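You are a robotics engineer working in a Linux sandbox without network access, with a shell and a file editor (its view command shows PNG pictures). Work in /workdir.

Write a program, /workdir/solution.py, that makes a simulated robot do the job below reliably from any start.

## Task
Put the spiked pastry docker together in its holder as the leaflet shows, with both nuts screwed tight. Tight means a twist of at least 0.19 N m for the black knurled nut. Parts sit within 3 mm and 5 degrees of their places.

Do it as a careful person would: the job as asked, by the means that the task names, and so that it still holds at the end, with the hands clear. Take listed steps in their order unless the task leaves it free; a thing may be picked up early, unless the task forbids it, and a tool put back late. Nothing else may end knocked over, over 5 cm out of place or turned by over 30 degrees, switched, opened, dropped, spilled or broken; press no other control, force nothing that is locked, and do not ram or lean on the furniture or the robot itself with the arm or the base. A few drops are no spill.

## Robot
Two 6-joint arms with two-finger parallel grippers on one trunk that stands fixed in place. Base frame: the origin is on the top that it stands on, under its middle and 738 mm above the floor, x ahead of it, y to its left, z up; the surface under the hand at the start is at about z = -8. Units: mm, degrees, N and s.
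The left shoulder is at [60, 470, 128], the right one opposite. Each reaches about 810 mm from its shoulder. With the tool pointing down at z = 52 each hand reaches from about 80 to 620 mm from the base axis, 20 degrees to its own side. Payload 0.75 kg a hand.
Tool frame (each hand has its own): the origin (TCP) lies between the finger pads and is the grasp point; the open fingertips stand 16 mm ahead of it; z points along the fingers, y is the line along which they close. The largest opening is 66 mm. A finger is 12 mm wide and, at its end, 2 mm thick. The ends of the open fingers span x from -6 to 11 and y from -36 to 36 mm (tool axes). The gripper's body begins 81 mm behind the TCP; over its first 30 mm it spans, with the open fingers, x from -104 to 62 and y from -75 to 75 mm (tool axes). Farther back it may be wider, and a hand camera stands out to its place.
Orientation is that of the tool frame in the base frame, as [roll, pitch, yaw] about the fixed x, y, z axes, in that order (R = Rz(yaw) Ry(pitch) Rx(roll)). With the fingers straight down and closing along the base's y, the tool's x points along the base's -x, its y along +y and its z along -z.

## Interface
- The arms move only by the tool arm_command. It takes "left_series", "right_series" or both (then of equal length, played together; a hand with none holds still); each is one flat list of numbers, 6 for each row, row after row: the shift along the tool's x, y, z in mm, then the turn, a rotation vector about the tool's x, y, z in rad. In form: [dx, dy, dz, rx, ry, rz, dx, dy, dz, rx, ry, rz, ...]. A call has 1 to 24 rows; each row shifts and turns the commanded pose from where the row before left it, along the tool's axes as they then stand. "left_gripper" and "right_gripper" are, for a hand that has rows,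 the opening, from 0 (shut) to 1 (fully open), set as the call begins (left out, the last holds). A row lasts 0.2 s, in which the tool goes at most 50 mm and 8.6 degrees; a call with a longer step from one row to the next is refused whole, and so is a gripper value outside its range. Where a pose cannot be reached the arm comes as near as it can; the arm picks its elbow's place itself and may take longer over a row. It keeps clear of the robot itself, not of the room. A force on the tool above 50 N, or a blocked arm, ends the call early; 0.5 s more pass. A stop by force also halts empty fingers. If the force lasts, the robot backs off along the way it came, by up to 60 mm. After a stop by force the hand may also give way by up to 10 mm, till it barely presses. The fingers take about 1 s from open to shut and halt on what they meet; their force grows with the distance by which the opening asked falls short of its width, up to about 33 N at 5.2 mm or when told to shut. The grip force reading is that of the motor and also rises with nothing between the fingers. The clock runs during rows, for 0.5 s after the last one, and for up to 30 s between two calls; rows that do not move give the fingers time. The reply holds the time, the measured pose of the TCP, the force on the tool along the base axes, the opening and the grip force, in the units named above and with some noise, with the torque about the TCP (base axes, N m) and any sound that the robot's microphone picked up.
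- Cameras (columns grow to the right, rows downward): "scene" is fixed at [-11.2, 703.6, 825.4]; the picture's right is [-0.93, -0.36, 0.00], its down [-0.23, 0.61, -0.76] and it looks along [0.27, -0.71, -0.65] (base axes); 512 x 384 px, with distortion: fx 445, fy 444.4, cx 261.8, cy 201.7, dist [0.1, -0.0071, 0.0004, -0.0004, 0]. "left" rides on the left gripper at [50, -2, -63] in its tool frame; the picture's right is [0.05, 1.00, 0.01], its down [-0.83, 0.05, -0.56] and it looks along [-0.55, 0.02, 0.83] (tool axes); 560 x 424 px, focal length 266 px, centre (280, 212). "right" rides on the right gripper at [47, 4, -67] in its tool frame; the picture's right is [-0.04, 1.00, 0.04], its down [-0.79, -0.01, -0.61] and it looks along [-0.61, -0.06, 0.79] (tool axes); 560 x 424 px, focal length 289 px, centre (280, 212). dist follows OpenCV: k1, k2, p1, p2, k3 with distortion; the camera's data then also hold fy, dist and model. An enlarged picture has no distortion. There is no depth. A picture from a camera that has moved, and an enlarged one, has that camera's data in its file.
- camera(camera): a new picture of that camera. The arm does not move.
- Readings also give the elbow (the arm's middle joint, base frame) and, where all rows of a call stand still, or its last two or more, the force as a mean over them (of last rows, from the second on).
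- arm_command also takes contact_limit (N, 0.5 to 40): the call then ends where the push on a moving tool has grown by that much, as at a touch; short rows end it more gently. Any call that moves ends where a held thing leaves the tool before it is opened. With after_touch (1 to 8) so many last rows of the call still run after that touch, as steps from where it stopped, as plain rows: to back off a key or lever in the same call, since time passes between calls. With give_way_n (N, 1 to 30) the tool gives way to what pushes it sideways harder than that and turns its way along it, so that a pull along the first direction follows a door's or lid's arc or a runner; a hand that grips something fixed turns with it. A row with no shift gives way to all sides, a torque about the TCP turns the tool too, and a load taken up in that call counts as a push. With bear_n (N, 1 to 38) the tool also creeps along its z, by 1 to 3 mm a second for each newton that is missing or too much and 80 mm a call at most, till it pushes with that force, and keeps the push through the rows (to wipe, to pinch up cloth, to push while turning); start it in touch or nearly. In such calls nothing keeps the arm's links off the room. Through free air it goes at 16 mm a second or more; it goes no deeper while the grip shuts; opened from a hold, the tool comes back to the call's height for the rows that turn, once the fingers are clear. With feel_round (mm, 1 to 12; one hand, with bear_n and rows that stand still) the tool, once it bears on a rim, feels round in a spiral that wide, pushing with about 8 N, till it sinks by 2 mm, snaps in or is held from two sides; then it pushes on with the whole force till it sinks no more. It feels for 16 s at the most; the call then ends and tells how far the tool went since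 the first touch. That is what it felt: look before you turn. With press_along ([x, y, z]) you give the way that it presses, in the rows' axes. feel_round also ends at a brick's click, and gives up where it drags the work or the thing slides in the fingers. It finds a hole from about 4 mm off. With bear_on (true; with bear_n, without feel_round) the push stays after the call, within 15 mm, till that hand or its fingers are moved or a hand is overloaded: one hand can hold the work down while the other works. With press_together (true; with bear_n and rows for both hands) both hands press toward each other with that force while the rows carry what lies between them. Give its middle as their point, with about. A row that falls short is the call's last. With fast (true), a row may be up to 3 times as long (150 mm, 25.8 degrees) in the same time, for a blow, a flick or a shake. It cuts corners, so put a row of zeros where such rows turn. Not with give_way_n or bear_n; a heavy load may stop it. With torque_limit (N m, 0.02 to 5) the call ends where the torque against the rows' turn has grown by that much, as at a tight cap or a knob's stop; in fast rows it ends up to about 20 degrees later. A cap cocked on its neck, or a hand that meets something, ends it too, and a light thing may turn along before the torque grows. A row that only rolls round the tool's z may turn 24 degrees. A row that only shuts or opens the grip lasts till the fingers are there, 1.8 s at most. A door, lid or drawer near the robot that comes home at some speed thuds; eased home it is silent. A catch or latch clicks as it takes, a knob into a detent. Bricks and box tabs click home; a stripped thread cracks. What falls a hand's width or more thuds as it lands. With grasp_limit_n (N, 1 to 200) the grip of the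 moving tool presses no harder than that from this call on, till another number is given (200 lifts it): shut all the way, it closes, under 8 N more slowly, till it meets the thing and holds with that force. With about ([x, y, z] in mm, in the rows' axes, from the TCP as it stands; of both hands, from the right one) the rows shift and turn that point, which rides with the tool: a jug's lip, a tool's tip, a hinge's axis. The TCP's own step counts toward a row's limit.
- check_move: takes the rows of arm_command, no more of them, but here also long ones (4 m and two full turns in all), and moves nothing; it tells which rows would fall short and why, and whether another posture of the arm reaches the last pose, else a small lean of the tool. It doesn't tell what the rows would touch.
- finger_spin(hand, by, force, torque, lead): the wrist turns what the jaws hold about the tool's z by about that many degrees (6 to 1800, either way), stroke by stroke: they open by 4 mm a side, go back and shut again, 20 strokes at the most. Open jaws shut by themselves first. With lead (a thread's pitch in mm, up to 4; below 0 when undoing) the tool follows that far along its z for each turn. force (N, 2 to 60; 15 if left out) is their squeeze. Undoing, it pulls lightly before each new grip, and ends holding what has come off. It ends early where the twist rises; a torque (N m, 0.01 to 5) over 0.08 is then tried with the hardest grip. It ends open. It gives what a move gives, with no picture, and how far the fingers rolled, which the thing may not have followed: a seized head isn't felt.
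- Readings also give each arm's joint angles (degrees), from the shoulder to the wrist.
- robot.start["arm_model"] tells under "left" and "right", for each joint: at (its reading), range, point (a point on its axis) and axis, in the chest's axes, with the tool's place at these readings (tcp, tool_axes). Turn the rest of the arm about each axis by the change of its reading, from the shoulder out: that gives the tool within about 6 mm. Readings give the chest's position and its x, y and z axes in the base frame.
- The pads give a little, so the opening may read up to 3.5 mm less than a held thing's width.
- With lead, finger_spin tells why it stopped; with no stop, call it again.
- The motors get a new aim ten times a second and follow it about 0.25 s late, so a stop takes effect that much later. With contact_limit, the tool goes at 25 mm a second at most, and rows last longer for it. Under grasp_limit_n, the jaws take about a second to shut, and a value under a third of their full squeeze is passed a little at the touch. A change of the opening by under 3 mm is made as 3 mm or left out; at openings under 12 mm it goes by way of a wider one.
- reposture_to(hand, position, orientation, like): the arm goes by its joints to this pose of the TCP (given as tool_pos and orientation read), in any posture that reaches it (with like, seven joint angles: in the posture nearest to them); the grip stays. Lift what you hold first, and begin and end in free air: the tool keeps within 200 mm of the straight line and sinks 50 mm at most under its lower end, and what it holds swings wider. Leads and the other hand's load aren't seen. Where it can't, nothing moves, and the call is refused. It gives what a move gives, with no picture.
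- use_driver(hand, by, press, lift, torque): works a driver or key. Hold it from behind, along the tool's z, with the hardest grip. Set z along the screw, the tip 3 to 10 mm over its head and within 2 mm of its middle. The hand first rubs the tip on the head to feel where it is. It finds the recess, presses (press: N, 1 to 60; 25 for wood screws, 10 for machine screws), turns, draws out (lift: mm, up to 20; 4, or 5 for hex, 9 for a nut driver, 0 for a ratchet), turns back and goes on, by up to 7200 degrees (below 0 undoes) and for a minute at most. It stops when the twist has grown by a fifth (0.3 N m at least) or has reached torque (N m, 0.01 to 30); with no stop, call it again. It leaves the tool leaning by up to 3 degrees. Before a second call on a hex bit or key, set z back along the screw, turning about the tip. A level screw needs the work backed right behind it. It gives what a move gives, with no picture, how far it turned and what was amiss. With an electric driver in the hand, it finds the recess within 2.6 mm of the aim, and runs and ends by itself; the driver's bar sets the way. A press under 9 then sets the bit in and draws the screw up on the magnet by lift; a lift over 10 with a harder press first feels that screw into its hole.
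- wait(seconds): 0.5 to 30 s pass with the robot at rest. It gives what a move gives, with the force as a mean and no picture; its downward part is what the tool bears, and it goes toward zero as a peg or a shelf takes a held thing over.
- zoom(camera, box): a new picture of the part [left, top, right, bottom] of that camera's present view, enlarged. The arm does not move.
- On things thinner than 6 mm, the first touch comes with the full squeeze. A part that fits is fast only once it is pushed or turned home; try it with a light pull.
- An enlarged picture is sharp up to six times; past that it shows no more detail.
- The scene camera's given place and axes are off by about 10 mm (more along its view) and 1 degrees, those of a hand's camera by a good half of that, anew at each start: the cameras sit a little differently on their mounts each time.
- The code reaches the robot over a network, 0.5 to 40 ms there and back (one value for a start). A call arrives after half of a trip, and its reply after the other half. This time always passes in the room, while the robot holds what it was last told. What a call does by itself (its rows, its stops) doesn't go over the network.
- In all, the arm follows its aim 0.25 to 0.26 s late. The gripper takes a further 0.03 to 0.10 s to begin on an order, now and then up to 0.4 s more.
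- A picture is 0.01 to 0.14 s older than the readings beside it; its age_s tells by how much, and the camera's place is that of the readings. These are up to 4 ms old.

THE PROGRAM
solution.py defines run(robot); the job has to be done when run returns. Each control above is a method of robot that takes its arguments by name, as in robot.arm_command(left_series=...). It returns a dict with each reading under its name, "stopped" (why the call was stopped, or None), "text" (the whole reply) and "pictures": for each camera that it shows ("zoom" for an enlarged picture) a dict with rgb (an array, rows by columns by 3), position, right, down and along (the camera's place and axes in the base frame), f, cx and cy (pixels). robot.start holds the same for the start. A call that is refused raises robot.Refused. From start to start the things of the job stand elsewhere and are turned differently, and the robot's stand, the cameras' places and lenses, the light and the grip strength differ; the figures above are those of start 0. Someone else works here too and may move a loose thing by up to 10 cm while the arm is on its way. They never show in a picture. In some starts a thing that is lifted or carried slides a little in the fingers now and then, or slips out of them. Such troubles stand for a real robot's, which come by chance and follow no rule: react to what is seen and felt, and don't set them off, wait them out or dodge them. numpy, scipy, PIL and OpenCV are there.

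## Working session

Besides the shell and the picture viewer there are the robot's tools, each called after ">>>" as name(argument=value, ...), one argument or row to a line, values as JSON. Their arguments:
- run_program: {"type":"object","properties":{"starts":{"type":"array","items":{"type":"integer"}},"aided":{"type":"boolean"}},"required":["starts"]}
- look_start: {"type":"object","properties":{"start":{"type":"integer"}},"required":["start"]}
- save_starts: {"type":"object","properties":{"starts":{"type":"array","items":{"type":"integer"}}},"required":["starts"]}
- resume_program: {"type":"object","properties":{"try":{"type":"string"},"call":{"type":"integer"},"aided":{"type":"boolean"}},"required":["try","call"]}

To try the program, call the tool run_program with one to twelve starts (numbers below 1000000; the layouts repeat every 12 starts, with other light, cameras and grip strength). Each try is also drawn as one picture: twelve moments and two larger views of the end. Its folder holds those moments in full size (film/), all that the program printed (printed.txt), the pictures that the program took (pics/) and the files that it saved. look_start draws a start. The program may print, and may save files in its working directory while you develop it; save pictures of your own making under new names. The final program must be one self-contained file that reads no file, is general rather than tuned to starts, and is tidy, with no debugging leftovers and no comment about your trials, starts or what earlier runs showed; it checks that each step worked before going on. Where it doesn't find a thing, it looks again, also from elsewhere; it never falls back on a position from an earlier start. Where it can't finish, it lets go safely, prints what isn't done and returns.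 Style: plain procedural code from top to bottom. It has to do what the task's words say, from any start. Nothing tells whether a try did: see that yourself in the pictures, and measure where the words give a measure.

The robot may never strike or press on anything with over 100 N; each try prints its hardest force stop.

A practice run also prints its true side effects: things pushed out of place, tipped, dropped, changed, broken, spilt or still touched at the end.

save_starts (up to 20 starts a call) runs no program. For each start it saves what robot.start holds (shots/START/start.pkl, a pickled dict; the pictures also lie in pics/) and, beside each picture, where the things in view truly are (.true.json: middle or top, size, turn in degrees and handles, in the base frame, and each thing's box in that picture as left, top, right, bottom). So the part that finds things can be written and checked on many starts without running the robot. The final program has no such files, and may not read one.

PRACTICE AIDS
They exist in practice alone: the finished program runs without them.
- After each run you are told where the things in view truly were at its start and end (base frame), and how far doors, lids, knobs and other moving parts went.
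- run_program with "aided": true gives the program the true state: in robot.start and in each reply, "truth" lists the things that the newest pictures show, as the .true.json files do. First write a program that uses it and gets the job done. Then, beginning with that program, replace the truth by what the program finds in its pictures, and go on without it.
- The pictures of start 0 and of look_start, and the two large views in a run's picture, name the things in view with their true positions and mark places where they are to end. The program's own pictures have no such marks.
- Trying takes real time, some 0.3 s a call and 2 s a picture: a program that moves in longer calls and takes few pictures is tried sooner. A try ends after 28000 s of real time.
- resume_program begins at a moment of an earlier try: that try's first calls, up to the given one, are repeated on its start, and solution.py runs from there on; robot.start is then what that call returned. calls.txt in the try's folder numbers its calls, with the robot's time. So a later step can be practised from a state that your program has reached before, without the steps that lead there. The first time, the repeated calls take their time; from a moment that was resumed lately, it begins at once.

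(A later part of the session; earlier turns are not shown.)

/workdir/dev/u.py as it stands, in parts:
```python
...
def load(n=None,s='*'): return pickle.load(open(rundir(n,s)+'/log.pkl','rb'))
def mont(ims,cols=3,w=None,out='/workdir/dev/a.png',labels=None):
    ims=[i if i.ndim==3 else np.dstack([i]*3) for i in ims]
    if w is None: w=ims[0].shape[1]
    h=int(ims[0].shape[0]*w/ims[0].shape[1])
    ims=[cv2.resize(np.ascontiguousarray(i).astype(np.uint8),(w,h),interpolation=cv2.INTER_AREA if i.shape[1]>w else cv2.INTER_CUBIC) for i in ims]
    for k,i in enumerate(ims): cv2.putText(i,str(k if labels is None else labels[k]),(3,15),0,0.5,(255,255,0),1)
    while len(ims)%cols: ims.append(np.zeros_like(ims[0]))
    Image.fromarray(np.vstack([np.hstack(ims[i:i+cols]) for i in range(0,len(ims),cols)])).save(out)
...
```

View /workdir/dev/a.png

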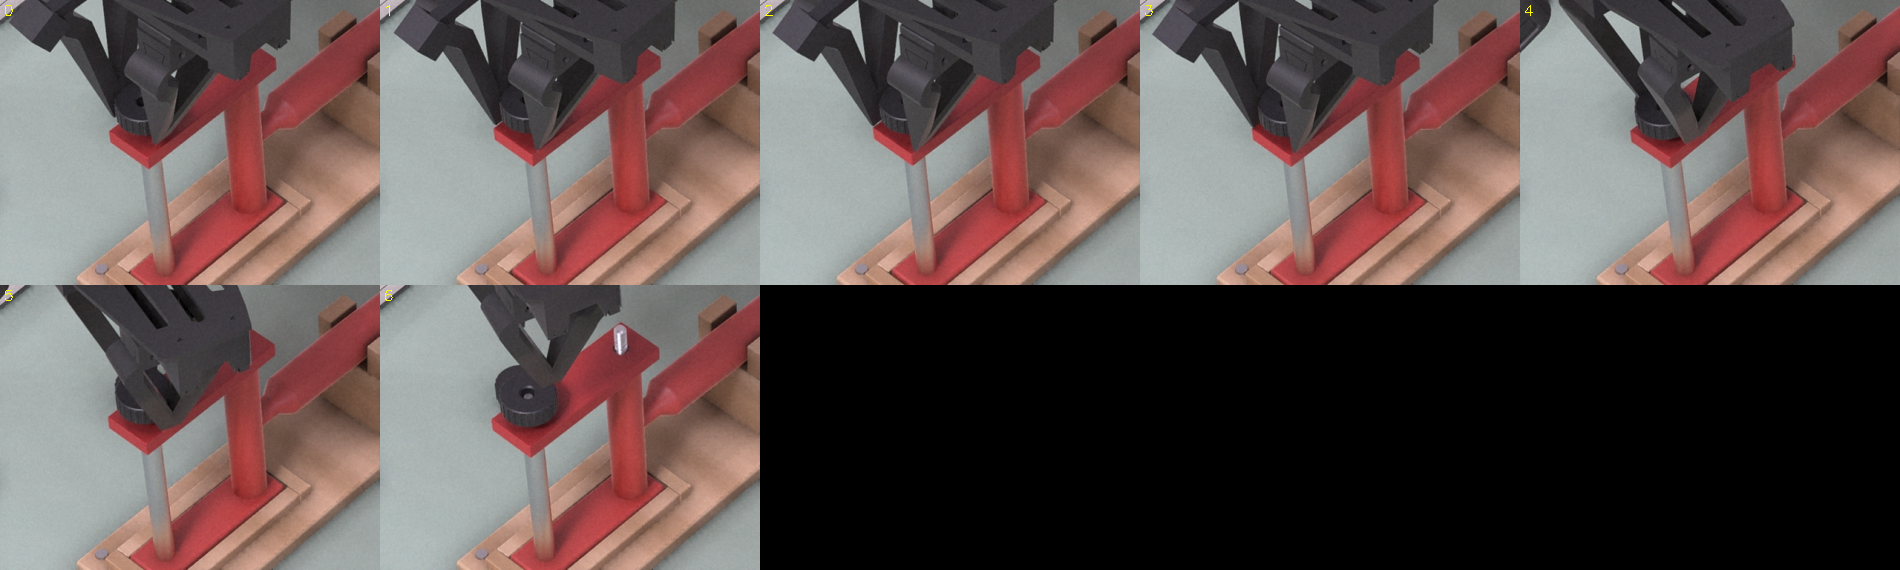

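```bash
cd /workdir; ls; ls dev runs shots; cat dev/u.py dev/show.py dev/base1.py dev/base2.py
```

```text
dev
pics
runs
shots
solution.py
start0
dev:
a.png
base0.py
base1.py
base2.py
cal.pkl
m0.png
m1.png
mont.py
show.py
t1.py
t2.py
t3.py
t4.py
t5.py
t6.py
t7.py
t8.py
u.py

runs:
002_start1
003_start6
004_start6
005_start10
005_start6
006_start10
007_start10
008_start6
009_start6
010_start6
011_start6
012_start6

shots:
0
1
10
11
12
13
14
15
16
17
18
19
2
3
4
5
6
7
8
9
import pickle, numpy as np, cv2, glob, json, os
from PIL import Image
from scipy.spatial.transform import Rotation as Rot
np.set_printoptions(precision=2,suppress=True,linewidth=170)
def rundir(n=None,s='*'):
    if n is None: return sorted(glob.glob('/workdir/runs/*'))[-1]
    return glob.glob('/workdir/runs/%03d_start%s'%(n,s))[0]
def load(n=None,s='*'): return pickle.load(open(rundir(n,s)+'/log.pkl','rb'))
def mont(ims,cols=3,w=None,out='/workdir/dev/a.png',labels=None):
    ims=[i if i.ndim==3 else np.dstack([i]*3) for i in ims]
    if w is None: w=ims[0].shape[1]
    h=int(ims[0].shape[0]*w/ims[0].shape[1])
    ims=[cv2.resize(np.ascontiguousarray(i).astype(np.uint8),(w,h),interpolation=cv2.INTER_AREA if i.shape[1]>w else cv2.INTER_CUBIC) for i in ims]
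    for k,i in enumerate(ims): cv2.putText(i,str(k if labels is None else labels[k]),(3,15),0,0.5,(255,255,0),1)
    while len(ims)%cols: ims.append(np.zeros_like(ims[0]))
    Image.fromarray(np.vstack([np.hstack(ims[i:i+cols]) for i in range(0,len(ims),cols)])).save(out)
if os.path.exists('/workdir/dev/a.png'): os.remove('/workdir/dev/a.png')
from u import *
import sys
L=load(int(sys.argv[1]))
for l in L:
    if l['k']=='note': print(l['t'])
P=[l for l in L if l['k']=='pic']
if len(sys.argv)>4: P=P[eval(sys.argv[4])]
if P: mont([l['p']['rgb'] for l in P],int(sys.argv[2]),int(sys.argv[3]),labels=[f"{i} {l['tag']}" for i,l in enumerate(P)])
import numpy as np, pickle, cv2
from scipy.spatial.transform import Rotation as Rot
np.set_printoptions(precision=2,suppress=True,linewidth=160)
S={}; LOG=[]; ARM={}
J=[0,1,3,4,5,6]
def rod(w): return cv2.Rodrigues(np.asarray(w,float))[0]
def lg(R): return Rot.from_matrix(R).as_rotvec()
def pose(r,h):
    return np.array(r[h+'_tool_pos'],float), Rot.from_euler('xyz',r[h+'_orientation'],degrees=True).as_matrix()
def joints(r,h): return np.radians(np.array(r[h+'_joint angles'])[J])
def model(st):
    for h in('left','right'):
        m=st['arm_model'][h]; a=np.array(m['axis'])[J]; a/=np.linalg.norm(a,axis=1)[:,None]
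        c=np.round(st['chest position'])
        ARM[h]=dict(axis=a,point=np.array(m['point'])[J]+c,at=np.radians(np.array(m['at'])[J]),rng=np.radians(np.array(m['range'])[J]),tcp=np.array(m['tcp'])+c,R=Rot.from_matrix(np.array(m['tool_axes']).T).as_matrix())
def init(robot):
    S['robot']=robot; S['r']=robot.start; model(robot.start)
    LOG.append(dict(k='start',r=robot.start))
    for h in ARM: S[h]=ARM[h]['at'].copy()
def fk(h,q,jac=False):
    m=ARM[h];R=np.eye(3);t=np.zeros(3);A=[];C=[]
    for a,c,d in zip(m['axis'],m['point'],q-m['at']):
        A.append(R@a);C.append(R@c+t)
        Q=rod(a*d);t=t+R@(c-Q@c);R=R@Q
    p=R@m['tcp']+t
    if jac: return p,R@m['R'],np.vstack([np.cross(A,p-np.array(C)).T,np.array(A).T]),np.array(C)
    return p,R@m['R']
def ik(h,p,R,q=None):
    m=ARM[h]
    if q is None:
        sg=m['axis'][0][2]; d=np.array(p)-m['point'][0]; az=np.arctan2(d[1],d[0]); yaw=np.arctan2(-R[0,1],R[1,1])
        q=np.array([sg*az,0.2,1.3,0,1.6,sg*((az-yaw+np.pi)%(2*np.pi)-np.pi)])
    for i in range(40):
        p0,R0,Jc,_=fk(h,q,True); e=np.r_[(p-p0)/200,lg(R@R0.T)]
        if np.linalg.norm(e)<1e-6: break
        Jc[:3]/=200; d=np.linalg.solve(Jc.T@Jc+1e-4*np.eye(6),Jc.T@e); q=q+d/max(1,np.abs(d).max()/0.5)
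    if np.linalg.norm(e)>1e-4 or np.any(q<m['rng'][:,0]+0.04) or np.any(q>m['rng'][:,1]-0.04) or q[2]<0.35: return None
    return q
def down(yaw,pitch=0,roll=0):
    return Rot.from_euler('xyz',[roll,pitch,yaw],degrees=True).as_matrix()@np.diag([-1.,1,-1])
def play(h,qs,**kw):
    rows=[];p0,R0=fk(h,S[h])
    for q in qs:
        p,R=fk(h,q);rows.append(list(R0.T@(p-p0))+list(lg(R0.T@R)));p0,R0=p,R
    for i in range(0,len(rows),24):
        r=S['robot'].arm_command(**{h+'_series':[float(x) for q in rows[i:i+24] for x in q]},**kw)
        if r['stopped'] or 'out of reach' in r['text']: print('STOP',r['stopped'],extra(r)); break
    S[h]=qs[-1].copy(); S['r']=r
    LOG.append(dict(k='move',h=h,cmd=S[h],r={k:v for k,v in r.items() if k!='pictures'}))
    return r
def extra(r): return {k:r[k] for k in r if not k.startswith(('left_','right_','chest','time','text','stopped','truth','right joints','left joints','pictures'))}
def goq(h,q,hold=1,step=35,**kw):
    (p0,R0),(p,R)=fk(h,S[h]),fk(h,q); d=np.degrees(np.abs(q-S[h]))
    n=max(1,int(np.ceil(np.linalg.norm(p-p0)/step)))
    while True:
        qs=[S[h]+(q-S[h])*(i+1)/n for i in range(n)]
        P=[fk(h,x) for x in [S[h]]+qs]
        if all(np.linalg.norm(a[0]-b[0])<45 and np.linalg.norm(lg(a[1].T@b[1]))<0.145 for a,b in zip(P,P[1:])): break
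        n+=1
    return play(h,qs+[q]*hold,**kw)
def line(h,p,R=None,step=20,hold=1,**kw):
    p0,R0=fk(h,S[h]);p=np.array(p,float)
    if R is None:R=R0
    w=lg(R0.T@R);n=max(1,int(np.ceil(np.linalg.norm(p-p0)/step)),int(np.ceil(np.linalg.norm(w)/0.14)));qs=[S[h]]
    for i in range(1,n+1): qs.append(ik(h,p0+(p-p0)*i/n,R0@rod(w*i/n),qs[-1]))
    return play(h,qs[1:]+[qs[-1]]*hold,**kw)
def pic(h,box=None,tag=''):
    r=S['robot'].camera(camera=h) if box is None else S['robot'].zoom(camera=h,box=[int(x) for x in box])
    p=list(r['pictures'].values())[0]
    LOG.append(dict(k='pic',h=h,p=p,tag=tag,truth=r.get('truth'),r={k:v for k,v in S['r'].items() if k!='pictures'},cmd=S.get(h)))
    return p,r.get('truth')
def save():
    pickle.dump(LOG,open('log.pkl','wb'))
def qread(r,h):
    q=joints(r,h);p,R=pose(r,h);p0,R0,Jc,_=fk(h,q,True)
    w=np.r_[[1/0.04]*3,[1/0.0005]*9]
    return q+np.linalg.lstsq(np.vstack([Jc,np.eye(6)])*w[:,None],np.r_[p-p0,lg(R@R0.T),np.zeros(6)]*w,rcond=None)[0]
OFF={'right':np.radians([-0.02,-0.15,0.25,-2.43,2.06,2.79])}
def tik(h,p,R,q=None):
    q=ik(h,np.array(p,float),R,q)
    return None if q is None else q-OFF[h]
def tpose(h): return fk(h,qread(S['r'],h)+OFF[h])
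def note(*a): LOG.append(dict(k='note',t=' '.join(str(x) for x in a)))
def fine(h,xy,tol=0.2,gain=0.8,pt=np.zeros(3),n=15):
    es=[]
    for i in range(n):
        q=qread(S['r'],h);p,R,Jc,_=fk(h,q+OFF[h],True);e=xy-(p+R@pt)[:2];es.append(round(float(np.linalg.norm(e)),2))
        if es[-1]<tol: break
        d=np.zeros(6);d[3:5]=gain*np.linalg.solve(Jc[:2,3:5],e);play(h,[S[h]+d])
    return es
def zoomat(h,X,k,tag=''):
    st=S['robot'].start;c=st['pictures'][h];p0,R0=pose(st,h);p,R=tpose(h)
    cp=p+R@(R0.T@(c['position']-p0)+[-2.7,3,-.3]);Rc=R@R0.T@np.array([c['right'],c['down'],c['along']]).T
    v=Rc.T@(X-cp);u=v[:2]/v[2]*c['f']+[280,212];w=np.array([280,212])/k;u=np.clip(u,w,[560,424]-w)
    return pic(h,np.round(np.r_[u-w,u+w]),tag)
import numpy as np, pickle, cv2
from scipy.spatial.transform import Rotation as Rot
np.set_printoptions(precision=2,suppress=True,linewidth=160)
S={}; LOG=[]; ARM={}
J=[0,1,3,4,5,6]
def rod(w): return cv2.Rodrigues(np.asarray(w,float))[0]
def lg(R): return Rot.from_matrix(R).as_rotvec()
def pose(r,h):
    return np.array(r[h+'_tool_pos'],float), Rot.from_euler('xyz',r[h+'_orientation'],degrees=True).as_matrix()
def joints(r,h): return np.radians(np.array(r[h+'_joint angles'])[J])
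def model(st):
    for h in('left','right'):
        m=st['arm_model'][h]; a=np.array(m['axis'])[J]; a/=np.linalg.norm(a,axis=1)[:,None]
        c=np.round(st['chest position'])
        ARM[h]=dict(axis=a,point=np.array(m['point'])[J]+c,at=np.radians(np.array(m['at'])[J]),rng=np.radians(np.array(m['range'])[J]),tcp=np.array(m['tcp'])+c,R=Rot.from_matrix(np.array(m['tool_axes']).T).as_matrix())
def init(robot):
    S['robot']=robot; S['r']=robot.start; model(robot.start)
    LOG.append(dict(k='start',r=robot.start))
    for h in ARM: S[h]=ARM[h]['at'].copy()
def fk(h,q,jac=False):
    m=ARM[h];R=np.eye(3);t=np.zeros(3);A=[];C=[]
    for a,c,d in zip(m['axis'],m['point'],q-m['at']):
        A.append(R@a);C.append(R@c+t)
        Q=rod(a*d);t=t+R@(c-Q@c);R=R@Q
    p=R@m['tcp']+t
    if jac: return p,R@m['R'],np.vstack([np.cross(A,p-np.array(C)).T,np.array(A).T]),np.array(C)
    return p,R@m['R']
def ik(h,p,R,q=None):
    m=ARM[h]
    if q is None:
        sg=m['axis'][0][2]; d=np.array(p)-m['point'][0]; az=np.arctan2(d[1],d[0]); yaw=np.arctan2(-R[0,1],R[1,1])
        q=np.array([sg*az,0.2,1.3,0,1.6,sg*((az-yaw+np.pi)%(2*np.pi)-np.pi)])
    for i in range(40):
        p0,R0,Jc,_=fk(h,q,True); e=np.r_[(p-p0)/200,lg(R@R0.T)]
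        if np.linalg.norm(e)<1e-6: break
        Jc[:3]/=200; d=np.linalg.solve(Jc.T@Jc+1e-4*np.eye(6),Jc.T@e); q=q+d/max(1,np.abs(d).max()/0.5)
    if np.linalg.norm(e)>1e-4 or np.any(q<m['rng'][:,0]+0.04) or np.any(q>m['rng'][:,1]-0.04) or q[2]<0.35: return None
    return q
def down(yaw,pitch=0,roll=0):
    return Rot.from_euler('xyz',[roll,pitch,yaw],degrees=True).as_matrix()@np.diag([-1.,1,-1])
def play(h,qs,**kw):
    rows=[];p0,R0=fk(h,S[h])
    for q in qs:
        p,R=fk(h,q);rows.append(list(R0.T@(p-p0))+list(lg(R0.T@R)));p0,R0=p,R
    for i in range(0,len(rows),24):
        r=S['robot'].arm_command(**{h+'_series':[float(x) for q in rows[i:i+24] for x in q]},**kw)
        if r['stopped'] or 'out of reach' in r['text']: print('STOP',r['stopped'],extra(r)); break
    S[h]=qs[-1].copy(); S['r']=r
    LOG.append(dict(k='move',h=h,cmd=S[h],r={k:v for k,v in r.items() if k!='pictures'}))
    return r
def extra(r): return {k:r[k] for k in r if not k.startswith(('left_','right_','chest','time','text','stopped','truth','right joints','left joints','pictures'))}
def goq(h,q,hold=1,step=35,**kw):
    (p0,R0),(p,R)=fk(h,S[h]),fk(h,q); d=np.degrees(np.abs(q-S[h]))
    n=max(1,int(np.ceil(np.linalg.norm(p-p0)/step)))
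    while True:
        qs=[S[h]+(q-S[h])*(i+1)/n for i in range(n)]
        P=[fk(h,x) for x in [S[h]]+qs]
        if all(np.linalg.norm(a[0]-b[0])<45 and np.linalg.norm(lg(a[1].T@b[1]))<0.145 for a,b in zip(P,P[1:])): break
        n+=1
    return play(h,qs+[q]*hold,**kw)
def line(h,p,R=None,step=20,hold=1,**kw):
    p0,R0=fk(h,S[h]);p=np.array(p,float)
    if R is None:R=R0
    w=lg(R0.T@R);n=max(1,int(np.ceil(np.linalg.norm(p-p0)/step)),int(np.ceil(np.linalg.norm(w)/0.14)));qs=[S[h]]
    for i in range(1,n+1): qs.append(ik(h,p0+(p-p0)*i/n,R0@rod(w*i/n),qs[-1]))
    return play(h,qs[1:]+[qs[-1]]*hold,**kw)
def pic(h,box=None,tag=''):
    r=S['robot'].camera(camera=h) if box is None else S['robot'].zoom(camera=h,box=[int(x) for x in box])
    p=list(r['pictures'].values())[0]
    LOG.append(dict(k='pic',h=h,p=p,tag=tag,truth=r.get('truth'),r={k:v for k,v in S['r'].items() if k!='pictures'},cmd=S.get(h)))
    return p,r.get('truth')
def save():
    pickle.dump(LOG,open('log.pkl','wb'))
def qread(r,h):
    q=joints(r,h);p,R=pose(r,h);p0,R0,Jc,_=fk(h,q,True)
    w=np.r_[[1/0.04]*3,[1/0.0005]*9]
    return q+np.linalg.lstsq(np.vstack([Jc,np.eye(6)])*w[:,None],np.r_[p-p0,lg(R@R0.T),np.zeros(6)]*w,rcond=None)[0]
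OFF={'right':np.radians([-0.02,-0.15,0.25,-2.43,2.06,2.79])}
def tik(h,p,R,q=None):
    q=ik(h,np.array(p,float),R,q)
    return None if q is None else q-OFF[h]
def tpose(h): return fk(h,qread(S['r'],h)+OFF[h])
def note(*a): LOG.append(dict(k='note',t=' '.join(str(x) for x in a)))
def fine(h,xy,tol=0.2,gain=0.8,pt=np.zeros(3),n=15):
    es=[]
    for i in range(n):
        q=qread(S['r'],h);p,R,Jc,_=fk(h,q+OFF[h],True);e=xy-(p+R@pt)[:2];es.append(round(float(np.linalg.norm(e)),2))
        if es[-1]<tol: break
        d=np.zeros(6);d[3:5]=gain*np.linalg.solve(Jc[:2,3:5],e);play(h,[S[h]+d])
    return es
def zoomat(h,X,k,tag=''):
    st=S['robot'].start;c=st['pictures'][h];p0,R0=pose(st,h);p,R=tpose(h)
    cp=p+R@(R0.T@(c['position']-p0)+[-2.7,3,-.3]);Rc=R@R0.T@np.array([c['right'],c['down'],c['along']]).T
    v=Rc.T@(X-cp);u=v[:2]/v[2]*c['f']+[280,212];w=np.array([280,212])/k;u=np.clip(u,w,[560,424]-w)
    return pic(h,np.round(np.r_[u-w,u+w]),tag)
def tfk(q):
    _,R,Jc,C=fk('right',q,True);A=Jc[3:].T
    M=[(0.8,(C[1]*.3+C[2]*.7),1),(0.32,(C[2]+C[3])/2,2),(0.41,(C[3]+C[4])/2,3),(0.12,C[4]*.6+C[5]*.4,4),(0.66,C[5]+R@[-15,0,5],5)]
    T=np.zeros(6)
    for m,c,k in M:
        for j in range(k+1): T[j]+=A[j]@np.cross(c-C[j],[0,0,-9.81*m])/1000
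    p,R,_,C=fk('right',q+np.radians(np.array([0.7,-0.38,1.12,-2.36,2.12,2.81])+np.array([0,-0.01,-0.19,0,0.18,0])*T),True)
    p=p-.92*(C[2]-C[1])/300-.59*(C[4]-C[2])/300
    B=rod(np.radians([-.55,-.36,0]));return B@(p-[60,-470,0])+[68.95,-466.58,0],B@R
def tik(h,p,R,q=None):
    p=np.array(p,float);p1,R1=p.copy(),R
    for i in range(4):
        q=ik(h,p1,R1,q);pt,Rt=tfk(q);p1=p1+p-pt;R1=R@Rt.T@R1
    return q
def tpose(h): return tfk(qread(S['r'],h))
def servo(h,p,R,tol=.6,n=14):
    for i in range(n):
        q=qread(S['r'],h);pt,Rt=tfk(q);e=p-pt
        if np.linalg.norm(e[:2])<tol and abs(e[2])<1: break
        if i<2 or abs(e[2])>1: d=(tik(h,p,R,q)-q)*.8
        else:
            d=np.zeros(6);d[3:5]=.7*np.linalg.solve(fk(h,q,True)[2][:2,3:5],e[:2])
        play(h,[S[h]+d])
    note('servo',i,e)
def st(h,t,ref=0):
    r=S['r'];p,R=tpose(h);note(t,p-ref,'cmd',tfk(S[h])[0]-ref,'F',r[h+'_force'],'T',r[h+'_torque'],'gap',r[h+'_finger_gap'],r[h+'_grasp_force'],extra(r))
def scene(X,k=6,tag=''):
    c=S['robot'].start['pictures']['scene'];v=np.array([c['right'],c['down'],c['along']])@(X-c['position']);u=v[:2]/v[2]*c['f']+[c['cx'],c['cy']];w=np.array([256,192])/k
    p,T=pic('scene',np.r_[u-w,u+w],tag)
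    note('   truth',[(t['name'][-6:],t['centre'],t.get('tilt')) for t in T if np.linalg.norm(np.array(t['centre'])[:2]-X[:2])<70 and t['centre'][2]>X[2]-130])
def pick(h,X,yaw,tipz,dx=3,op=1):
    R=down(yaw);p=np.array([X[0],X[1],tipz+15])-R[:,0]*dx
    goq(h,tik(h,[p[0],p[1],185],R),right_gripper=op);goq(h,tik(h,p+[0,0,25],R));servo(h,p+[0,0,25],R,1)
    line(h,fk(h,S[h])[0]-[0,0,23],step=10);servo(h,p,R);st(h,'at',p)
    play(h,[S[h]]*7,right_gripper=0);st(h,'shut',p)
    line(h,fk(h,S[h])[0]+[0,0,170]);st(h,'up');p,R=tpose(h);zoomat(h,p+R[:,2]*5,2,'held');scene(p)
A=np.array([288.0,-64.8,128])
```

```bash
cd /workdir; cat dev/t3.py dev/t5.py; cat solution.py | tail -80
```

```text
from u import *
from base1 import *
from scipy import ndimage as ni
from scipy.optimize import least_squares
import sys
def blobs(p):
    im=p['rgb'];bg=cv2.medianBlur(im,71).astype(np.float32)+2;n=(cv2.GaussianBlur(im,(0,0),0.7)+2.)/bg
    n=cv2.resize(n.astype(np.float32),None,fx=3,fy=3,interpolation=cv2.INTER_CUBIC)
    out=[]
    for k,m in [('spacer',(n[...,2]-n[...,0])>0.22),('nut',n.max(2)<0.58),('wheel',n.min(2)>1.12)]:
        m0=m
        m=ni.binary_fill_holes(m).astype(np.uint8)
        N,lab,st,c=cv2.connectedComponentsWithStats(m)
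        for i in range(1,N):
            x,y,w,h,a=st[i]
            if a<400 or a>30000 or x<3 or y<3 or x+w>m.shape[1]-3 or y+h>m.shape[0]-3: continue
            if k!='wheel' and a<0.66*w*h: continue
            x0,y0=max(0,x//3-5),max(0,y//3-5)
            if k!='nut' and (im[y0:(y+h)//3+5,x0:(x+w)//3+5].max(2)<45).mean()>0.08: continue
            if k=='wheel':
                hole=(lab==i)&(n.mean(2)<0.9)
                if hole.sum()<30 or hole.sum()>a*0.2: continue
                yy,xx=np.nonzero(hole); 
                if xx.std()>w*.12 or yy.std()>h*.12: continue
                out.append((k,(np.array([xx.mean(),yy.mean()])+.5)/3))
            else: out.append((k,(c[i]+.5)/3))
    return out
def cam(p): return p['position'],np.array([p['right'],p['down'],p['along']]).T
D={}
for s in (6,10):
    L=load(5,s); model(L[0]['r']); h='right'
    P=[l for l in L if l['k']=='pic' and l['tag']=='cal']
    T=[t for t in L[0]['r']['truth'] if any(w in t['name'] for w in ['wheel','spacer','knurled'])]
    X=np.array([t['centre'] if 'wheel' not in t['name'] else t['centre'][:2]+[t['foot_top_z'][1]] for t in T])
    obs=[]
    for i,l in enumerate(P):
        p=l['p'];c,R=cam(p);d=(X-c)@R;u=d[:,:2]/d[:,2:]*p['f']+[280,212]
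        for k,b in blobs(p):
            e=[np.linalg.norm(u[j]-b) if k in T[j]['name'] else 1e9 for j in range(len(T))]
            j=int(np.argmin(e))
            if e[j]<45: obs.append((i,j,*b))
    mt=np.mean([pose(l['r'],h)[1].T@(l['p']['position']-pose(l['r'],h)[0]) for l in P],0)
    mR=Rot.from_matrix([pose(l['r'],h)[1].T@cam(l['p'])[1] for l in P]).mean().as_matrix()
    D[s]=dict(st={k:v for k,v in L[0]['r'].items() if k!='pictures'},X=X,obs=np.array(obs),r=[l['r'] for l in P],cmd=[l['cmd'] for l in P],f=P[0]['p']['f'],mt=mt,mR=mR,names=[t['name'] for t in T])
    print(len(obs))
pickle.dump(D,open('cal.pkl','wb'))
from u import *
from base1 import *
from scipy.optimize import least_squares
D=pickle.load(open('cal.pkl','rb'));h='right'
def fkb(Q):
    m=ARM[h];n=len(Q);R=np.tile(np.eye(3),(n,1,1));t=np.zeros((n,3));A=[];C=[]
    for j in range(6):
        a,c=m['axis'][j],m['point'][j];A.append(R@a);C.append(R@c+t)
        W=Rot.from_rotvec(np.outer(Q[:,j]-m['at'][j],a)).as_matrix();t=t+np.einsum('nij,nj->ni',R,c-W@c);R=R@W
    return R@m['tcp']+t,R@m['R'],np.array(A),np.array(C)
def grav(Q):
    p,R,A,C=fkb(Q)
    M=[(0.8,(C[1]*.3+C[2]*.7),1),(0.32,(C[2]+C[3])/2,2),(0.41,(C[3]+C[4])/2,3),(0.12,C[4]*.6+C[5]*.4,4),(0.66,C[5]+R@[-15,0,5],5)]
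    T=np.zeros((len(Q),6))
    for m,c,k in M:
        for j in range(k+1): T[:,j]+=np.einsum('ni,ni->n',A[j],np.cross(c-C[j],[0,0,-9.81*m]))/1000
    return T
blocks=dict(off=6,mount=6,grav=6,gain=6,base=6,sin=12,sin2=12,sgn=6,tau=6,X=27,intr=4,link=6)
for s,d in D.items():
    model(d['st']);o=d['obs'];Q=np.array([joints(r,h) for r in d['r']]);G=grav(Q);p0,R0,_,_=fkb(Q)
    pr=np.array([pose(r,h)[0] for r in d['r']]);I=o[:,0].astype(int);Jx=o[:,1].astype(int);E=np.degrees(Q-np.array(d['cmd']))
    for use in ['off mount X','off mount grav X','off mount gain X','off mount grav gain X','off mount grav base X','off mount grav sgn X','off mount grav tau X','off mount grav intr X','off mount grav link X','off mount grav sin X','off mount grav sin sin2 base sgn intr X']:
        use=use.split()
        def un(x):
            P={k:np.zeros(n) for k,n in blocks.items()};i=0
            for k in use: P[k]=x[i:i+blocks[k]];i+=blocks[k]
            return P
        def res(x):
            P=un(x)
            dq=P['off']+P['grav']*G+P['gain']*Q+P['sin'][:6]*np.sin(Q)+P['sin'][6:]*np.cos(Q)+P['sin2'][:6]*np.sin(2*Q)+P['sin2'][6:]*np.cos(2*Q)+P['sgn']*np.tanh(G/0.1)+P['tau']*E
            p,R,A,C=fkb(Q+np.radians(dq))
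            p=p+P['link'][0]*(C[2]-C[1])/300+P['link'][1]*(C[4]-C[2])/300
            p=p-p0+pr
            B=rod(np.radians(P['base'][3:]));p=(p-[60,-470,0])@B.T+[60,-470,0]+P['base'][:3];R=B@R
            c=p+R@(d['mt']+P['mount'][:3]);Rc=R@rod(np.radians(P['mount'][3:]))@d['mR']
            v=np.einsum('ni,nij->nj',(d['X']+P['X'].reshape(-1,3))[Jx]-c[I],Rc[I]);v=v[:,:2]/v[:,2:]
            v=v*(1+P['intr'][3]*.01*(v**2).sum(1,keepdims=True))
            return np.r_[(v*(d['f']+P['intr'][0])+[280,212]+P['intr'][1:3]-o[:,2:]).ravel(),P['X']/0.6*.5,x*0.02]
        f=least_squares(res,np.zeros(sum(blocks[k] for k in use)),loss='soft_l1',f_scale=.5)
        print(s,use,'med',np.median(np.abs(f.fun[:2*len(o)])).round(3),'cost',round(f.cost,1))
        P=un(f.x)
        if len(use)<6: print('     ',*[f'{k}{P[k]}' for k in use if k!='X'])
def note(*a): LOG.append(dict(k='note',t=' '.join(str(x) for x in a)))
def fine(h,xy,tol=0.2,gain=0.8,pt=np.zeros(3),n=15):
    es=[]
    for i in range(n):
        q=qread(S['r'],h);p,R,Jc,_=fk(h,q+OFF[h],True);e=xy-(p+R@pt)[:2];es.append(round(float(np.linalg.norm(e)),2))
        if es[-1]<tol: break
        d=np.zeros(6);d[3:5]=gain*np.linalg.solve(Jc[:2,3:5],e);play(h,[S[h]+d])
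    return es
def zoomat(h,X,k,tag=''):
    st=S['robot'].start;c=st['pictures'][h];p0,R0=pose(st,h);p,R=tpose(h)
    cp=p+R@(R0.T@(c['position']-p0)+[-2.7,3,-.3]);Rc=R@R0.T@np.array([c['right'],c['down'],c['along']]).T
    v=Rc.T@(X-cp);u=v[:2]/v[2]*c['f']+[280,212];w=np.array([280,212])/k;u=np.clip(u,w,[560,424]-w)
    return pic(h,np.round(np.r_[u-w,u+w]),tag)
def tfk(q):
    _,R,Jc,C=fk('right',q,True);A=Jc[3:].T
    M=[(0.8,(C[1]*.3+C[2]*.7),1),(0.32,(C[2]+C[3])/2,2),(0.41,(C[3]+C[4])/2,3),(0.12,C[4]*.6+C[5]*.4,4),(0.66,C[5]+R@[-15,0,5],5)]
    T=np.zeros(6)
    for m,c,k in M:
        for j in range(k+1): T[j]+=A[j]@np.cross(c-C[j],[0,0,-9.81*m])/1000
    p,R,_,C=fk('right',q+np.radians(np.array([0.7,-0.38,1.12,-2.36,2.12,2.81])+np.array([0,-0.01,-0.19,0,0.18,0])*T),True)
    p=p-.92*(C[2]-C[1])/300-.59*(C[4]-C[2])/300
    B=rod(np.radians([-.55,-.36,0]));return B@(p-[60,-470,0])+[68.95,-466.58,0],B@R
def tik(h,p,R,q=None):
    p=np.array(p,float);p1,R1=p.copy(),R
    for i in range(4):
        q=ik(h,p1,R1,q);pt,Rt=tfk(q);p1=p1+p-pt;R1=R@Rt.T@R1
    return q
def tpose(h): return tfk(qread(S['r'],h))
def servo(h,p,R,tol=.6,n=14):
    for i in range(n):
        q=qread(S['r'],h);pt,Rt=tfk(q);e=p-pt
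        if np.linalg.norm(e[:2])<tol and abs(e[2])<1: break
        if i<2 or abs(e[2])>1: d=(tik(h,p,R,q)-q)*.8
        else:
            d=np.zeros(6);d[3:5]=.7*np.linalg.solve(fk(h,q,True)[2][:2,3:5],e[:2])
        play(h,[S[h]+d])
    note('servo',i,e)
def st(h,t,ref=0):
    r=S['r'];p,R=tpose(h);note(t,p-ref,'cmd',tfk(S[h])[0]-ref,'F',r[h+'_force'],'T',r[h+'_torque'],'gap',r[h+'_finger_gap'],r[h+'_grasp_force'],extra(r))
def scene(X,k=6,tag=''):
    c=S['robot'].start['pictures']['scene'];v=np.array([c['right'],c['down'],c['along']])@(X-c['position']);u=v[:2]/v[2]*c['f']+[c['cx'],c['cy']];w=np.array([256,192])/k
    p,T=pic('scene',np.r_[u-w,u+w],tag)
    note('   truth',[(t['name'][-6:],t['centre'],t.get('tilt')) for t in T if np.linalg.norm(np.array(t['centre'])[:2]-X[:2])<70 and t['centre'][2]>X[2]-130])
def pick(h,X,yaw,tipz,dx=3,op=1):
    R=down(yaw);p=np.array([X[0],X[1],tipz+15])-R[:,0]*dx
    goq(h,tik(h,[p[0],p[1],185],R),right_gripper=op);goq(h,tik(h,p+[0,0,25],R));servo(h,p+[0,0,25],R,1)
    line(h,fk(h,S[h])[0]-[0,0,23],step=10);servo(h,p,R);st(h,'at',p)
    play(h,[S[h]]*7,right_gripper=0);st(h,'shut',p)
    line(h,fk(h,S[h])[0]+[0,0,170]);st(h,'up');p,R=tpose(h);zoomat(h,p+R[:,2]*5,2,'held');scene(p)
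A=np.array([288.0,-64.8,128])
def roll(h,deg,step=15,**kw):
    n=int(np.ceil(abs(deg)/step))
    r=S['robot'].arm_command(right_series=[0,0,0,0,0,np.radians(deg/n)]*n,**kw);S['r']=r
    if r['stopped']: S[h][5]=qread(r,h)[5]
    else: S[h][5]+=np.radians(deg)
    st(h,f"roll {r['right_joint angles'][6]} {r['stopped']}",A)
    return r
def run(robot):
  try:
    import pickle
    print('arm_model' in robot.start, list(robot.start['pictures']))
    robot.start['arm_model']={'left': {'at': [0.36, -2.68, 0.0, 82.01, -0.16, 101.97, 0.1], 'range': [[-175.0, 175.0], [-104.0, 70.0], [0.0, 0.0], [2.0, 178.0], [-175.0, 175.0], [-105.0, 126.0], [-175.0, 175.0]], 'point': [[60.0, 470.0, -48.0], [60.0, 470.0, 0.0], [60.0, 470.0, 0.0], [105.5, 469.7, 302.5], [302.0, 468.5, 339.5], [400.3, 467.8, 358.0], [397.9, 468.1, 253.3]], 'axis': [[0.0, 0.0, -1.0], [0.0063, 1.0, 0.0], [0.0, 0.0, 0.0], [0.0063, 1.0, 0.0], [-0.9827, 0.0062, -0.1851], [0.0058, 1.0, 0.0027], [0.0227, -0.0028, 0.9997]], 'slides': [False, False, False, False, False, False, False], 'tcp': [395.8, 468.4, 158.3], 'tool_axes': [[-0.9998, 0.0033, 0.0219], [0.0034, 1.0, 0.0027], [-0.0219, 0.0028, -0.9998]]}, 'right': {'at': [29.34, -12.7, 0.0, 91.17, 0.12, 102.53, 29.32], 'range': [[-175.0, 175.0], [-104.0, 70.0], [0.0, 0.0], [2.0, 178.0], [-175.0, 175.0], [-105.0, 126.0], [-175.0, 175.0]], 'point': [[60.0, -470.0, -48.0], [60.0, -470.0, 0.0], [60.0, -470.0, 0.0], [53.1, -473.9, 305.8], [224.0, -377.8, 345.8], [309.4, -329.8, 365.8], [307.7, -330.5, 261.0]], 'axis': [[0.0, 0.0, 1.0], [-0.49, 0.8717, 0.0], [0.0, 0.0, 0.0], [-0.49, 0.8717, 0.0], [0.8541, 0.4801, 0.1999], [-0.4904, 0.8715, 0.0021], [-0.0162, -0.0067, -0.9998]], 'slides': [False, False, False, False, False, False, False], 'tcp': [306.2, -331.2, 166.0], 'tool_axes':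 [[-0.9999, 0.0, 0.0154], [-0.0001, 1.0, -0.0067], [-0.0154, -0.0067, -0.9999]]}}
    init(robot);S['right']=np.array([1.051320322675046, 0.3609108076105115, 1.3909719073223967, 0.058189662698258565, 1.3273586727601678, -0.4821011842086407]);robot.start['pictures'].update(robot.camera(camera='scene')['pictures']); h='right';st(h,'0',A)
    line(h,fk(h,S[h])[0]+[0,0,1],hold=0);st(h,'0',A)
    for k in range(6):
        while np.degrees(S[h][5])<120:
            r=roll(h,45,torque_limit=.25)
            if r['stopped'] or abs(r['right_torque'][2])>.3: break
        scene(A)
        if r['stopped'] or abs(r['right_torque'][2])>.3: break
        play(h,[S[h]]*3,right_gripper=.55);st(h,'open',A)
        roll(h,-165-np.degrees(S[h][5]),22)
        line(h,fk(h,S[h])[0]+[0,0,-.5],hold=0)
        play(h,[S[h]]*4,right_gripper=0);st(h,'shut',A)
    for k in range(8):
        r=roll(h,1.5)
        if abs(r['right_torque'][2])>.42: break
    scene(A)
    play(h,[S[h]]*3,right_gripper=.55);st(h,'open',A);line(h,fk(h,S[h])[0]+[0,0,40]);scene(A)
  finally: save()
```

View /workdir/start0/pics/000_scene.png

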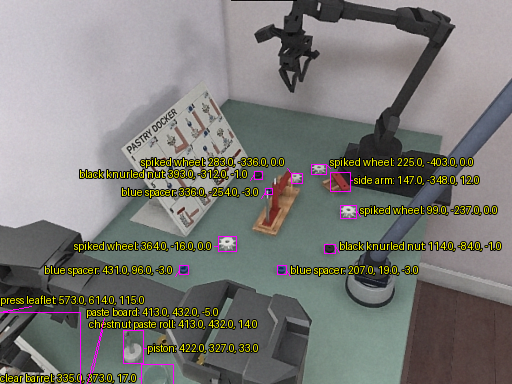

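```bash
cd /workdir/dev; ls ../shots/0 ../shots/0/pics; cat ../shots/0/pics/*scene*.true.json | python -c "
import json,sys
for t in json.load(sys.stdin): print(t)" ; cat > t9.py <<'E'
from u import *
ims=[]
for s in range(12):
    st=pickle.load(open(f'../shots/{s}/start.pkl','rb'))
    ims.append(st['pictures']['scene']['rgb'])
mont(ims,3,512)
E
python t9.py
```

```text
../shots/0:
pics
start.pkl

../shots/0/pics:
000_left.json
000_left.png
000_left.true.json
000_right.json
000_right.png
000_right.true.json
000_scene.json
000_scene.png
000_scene.true.json
time_s
things
```

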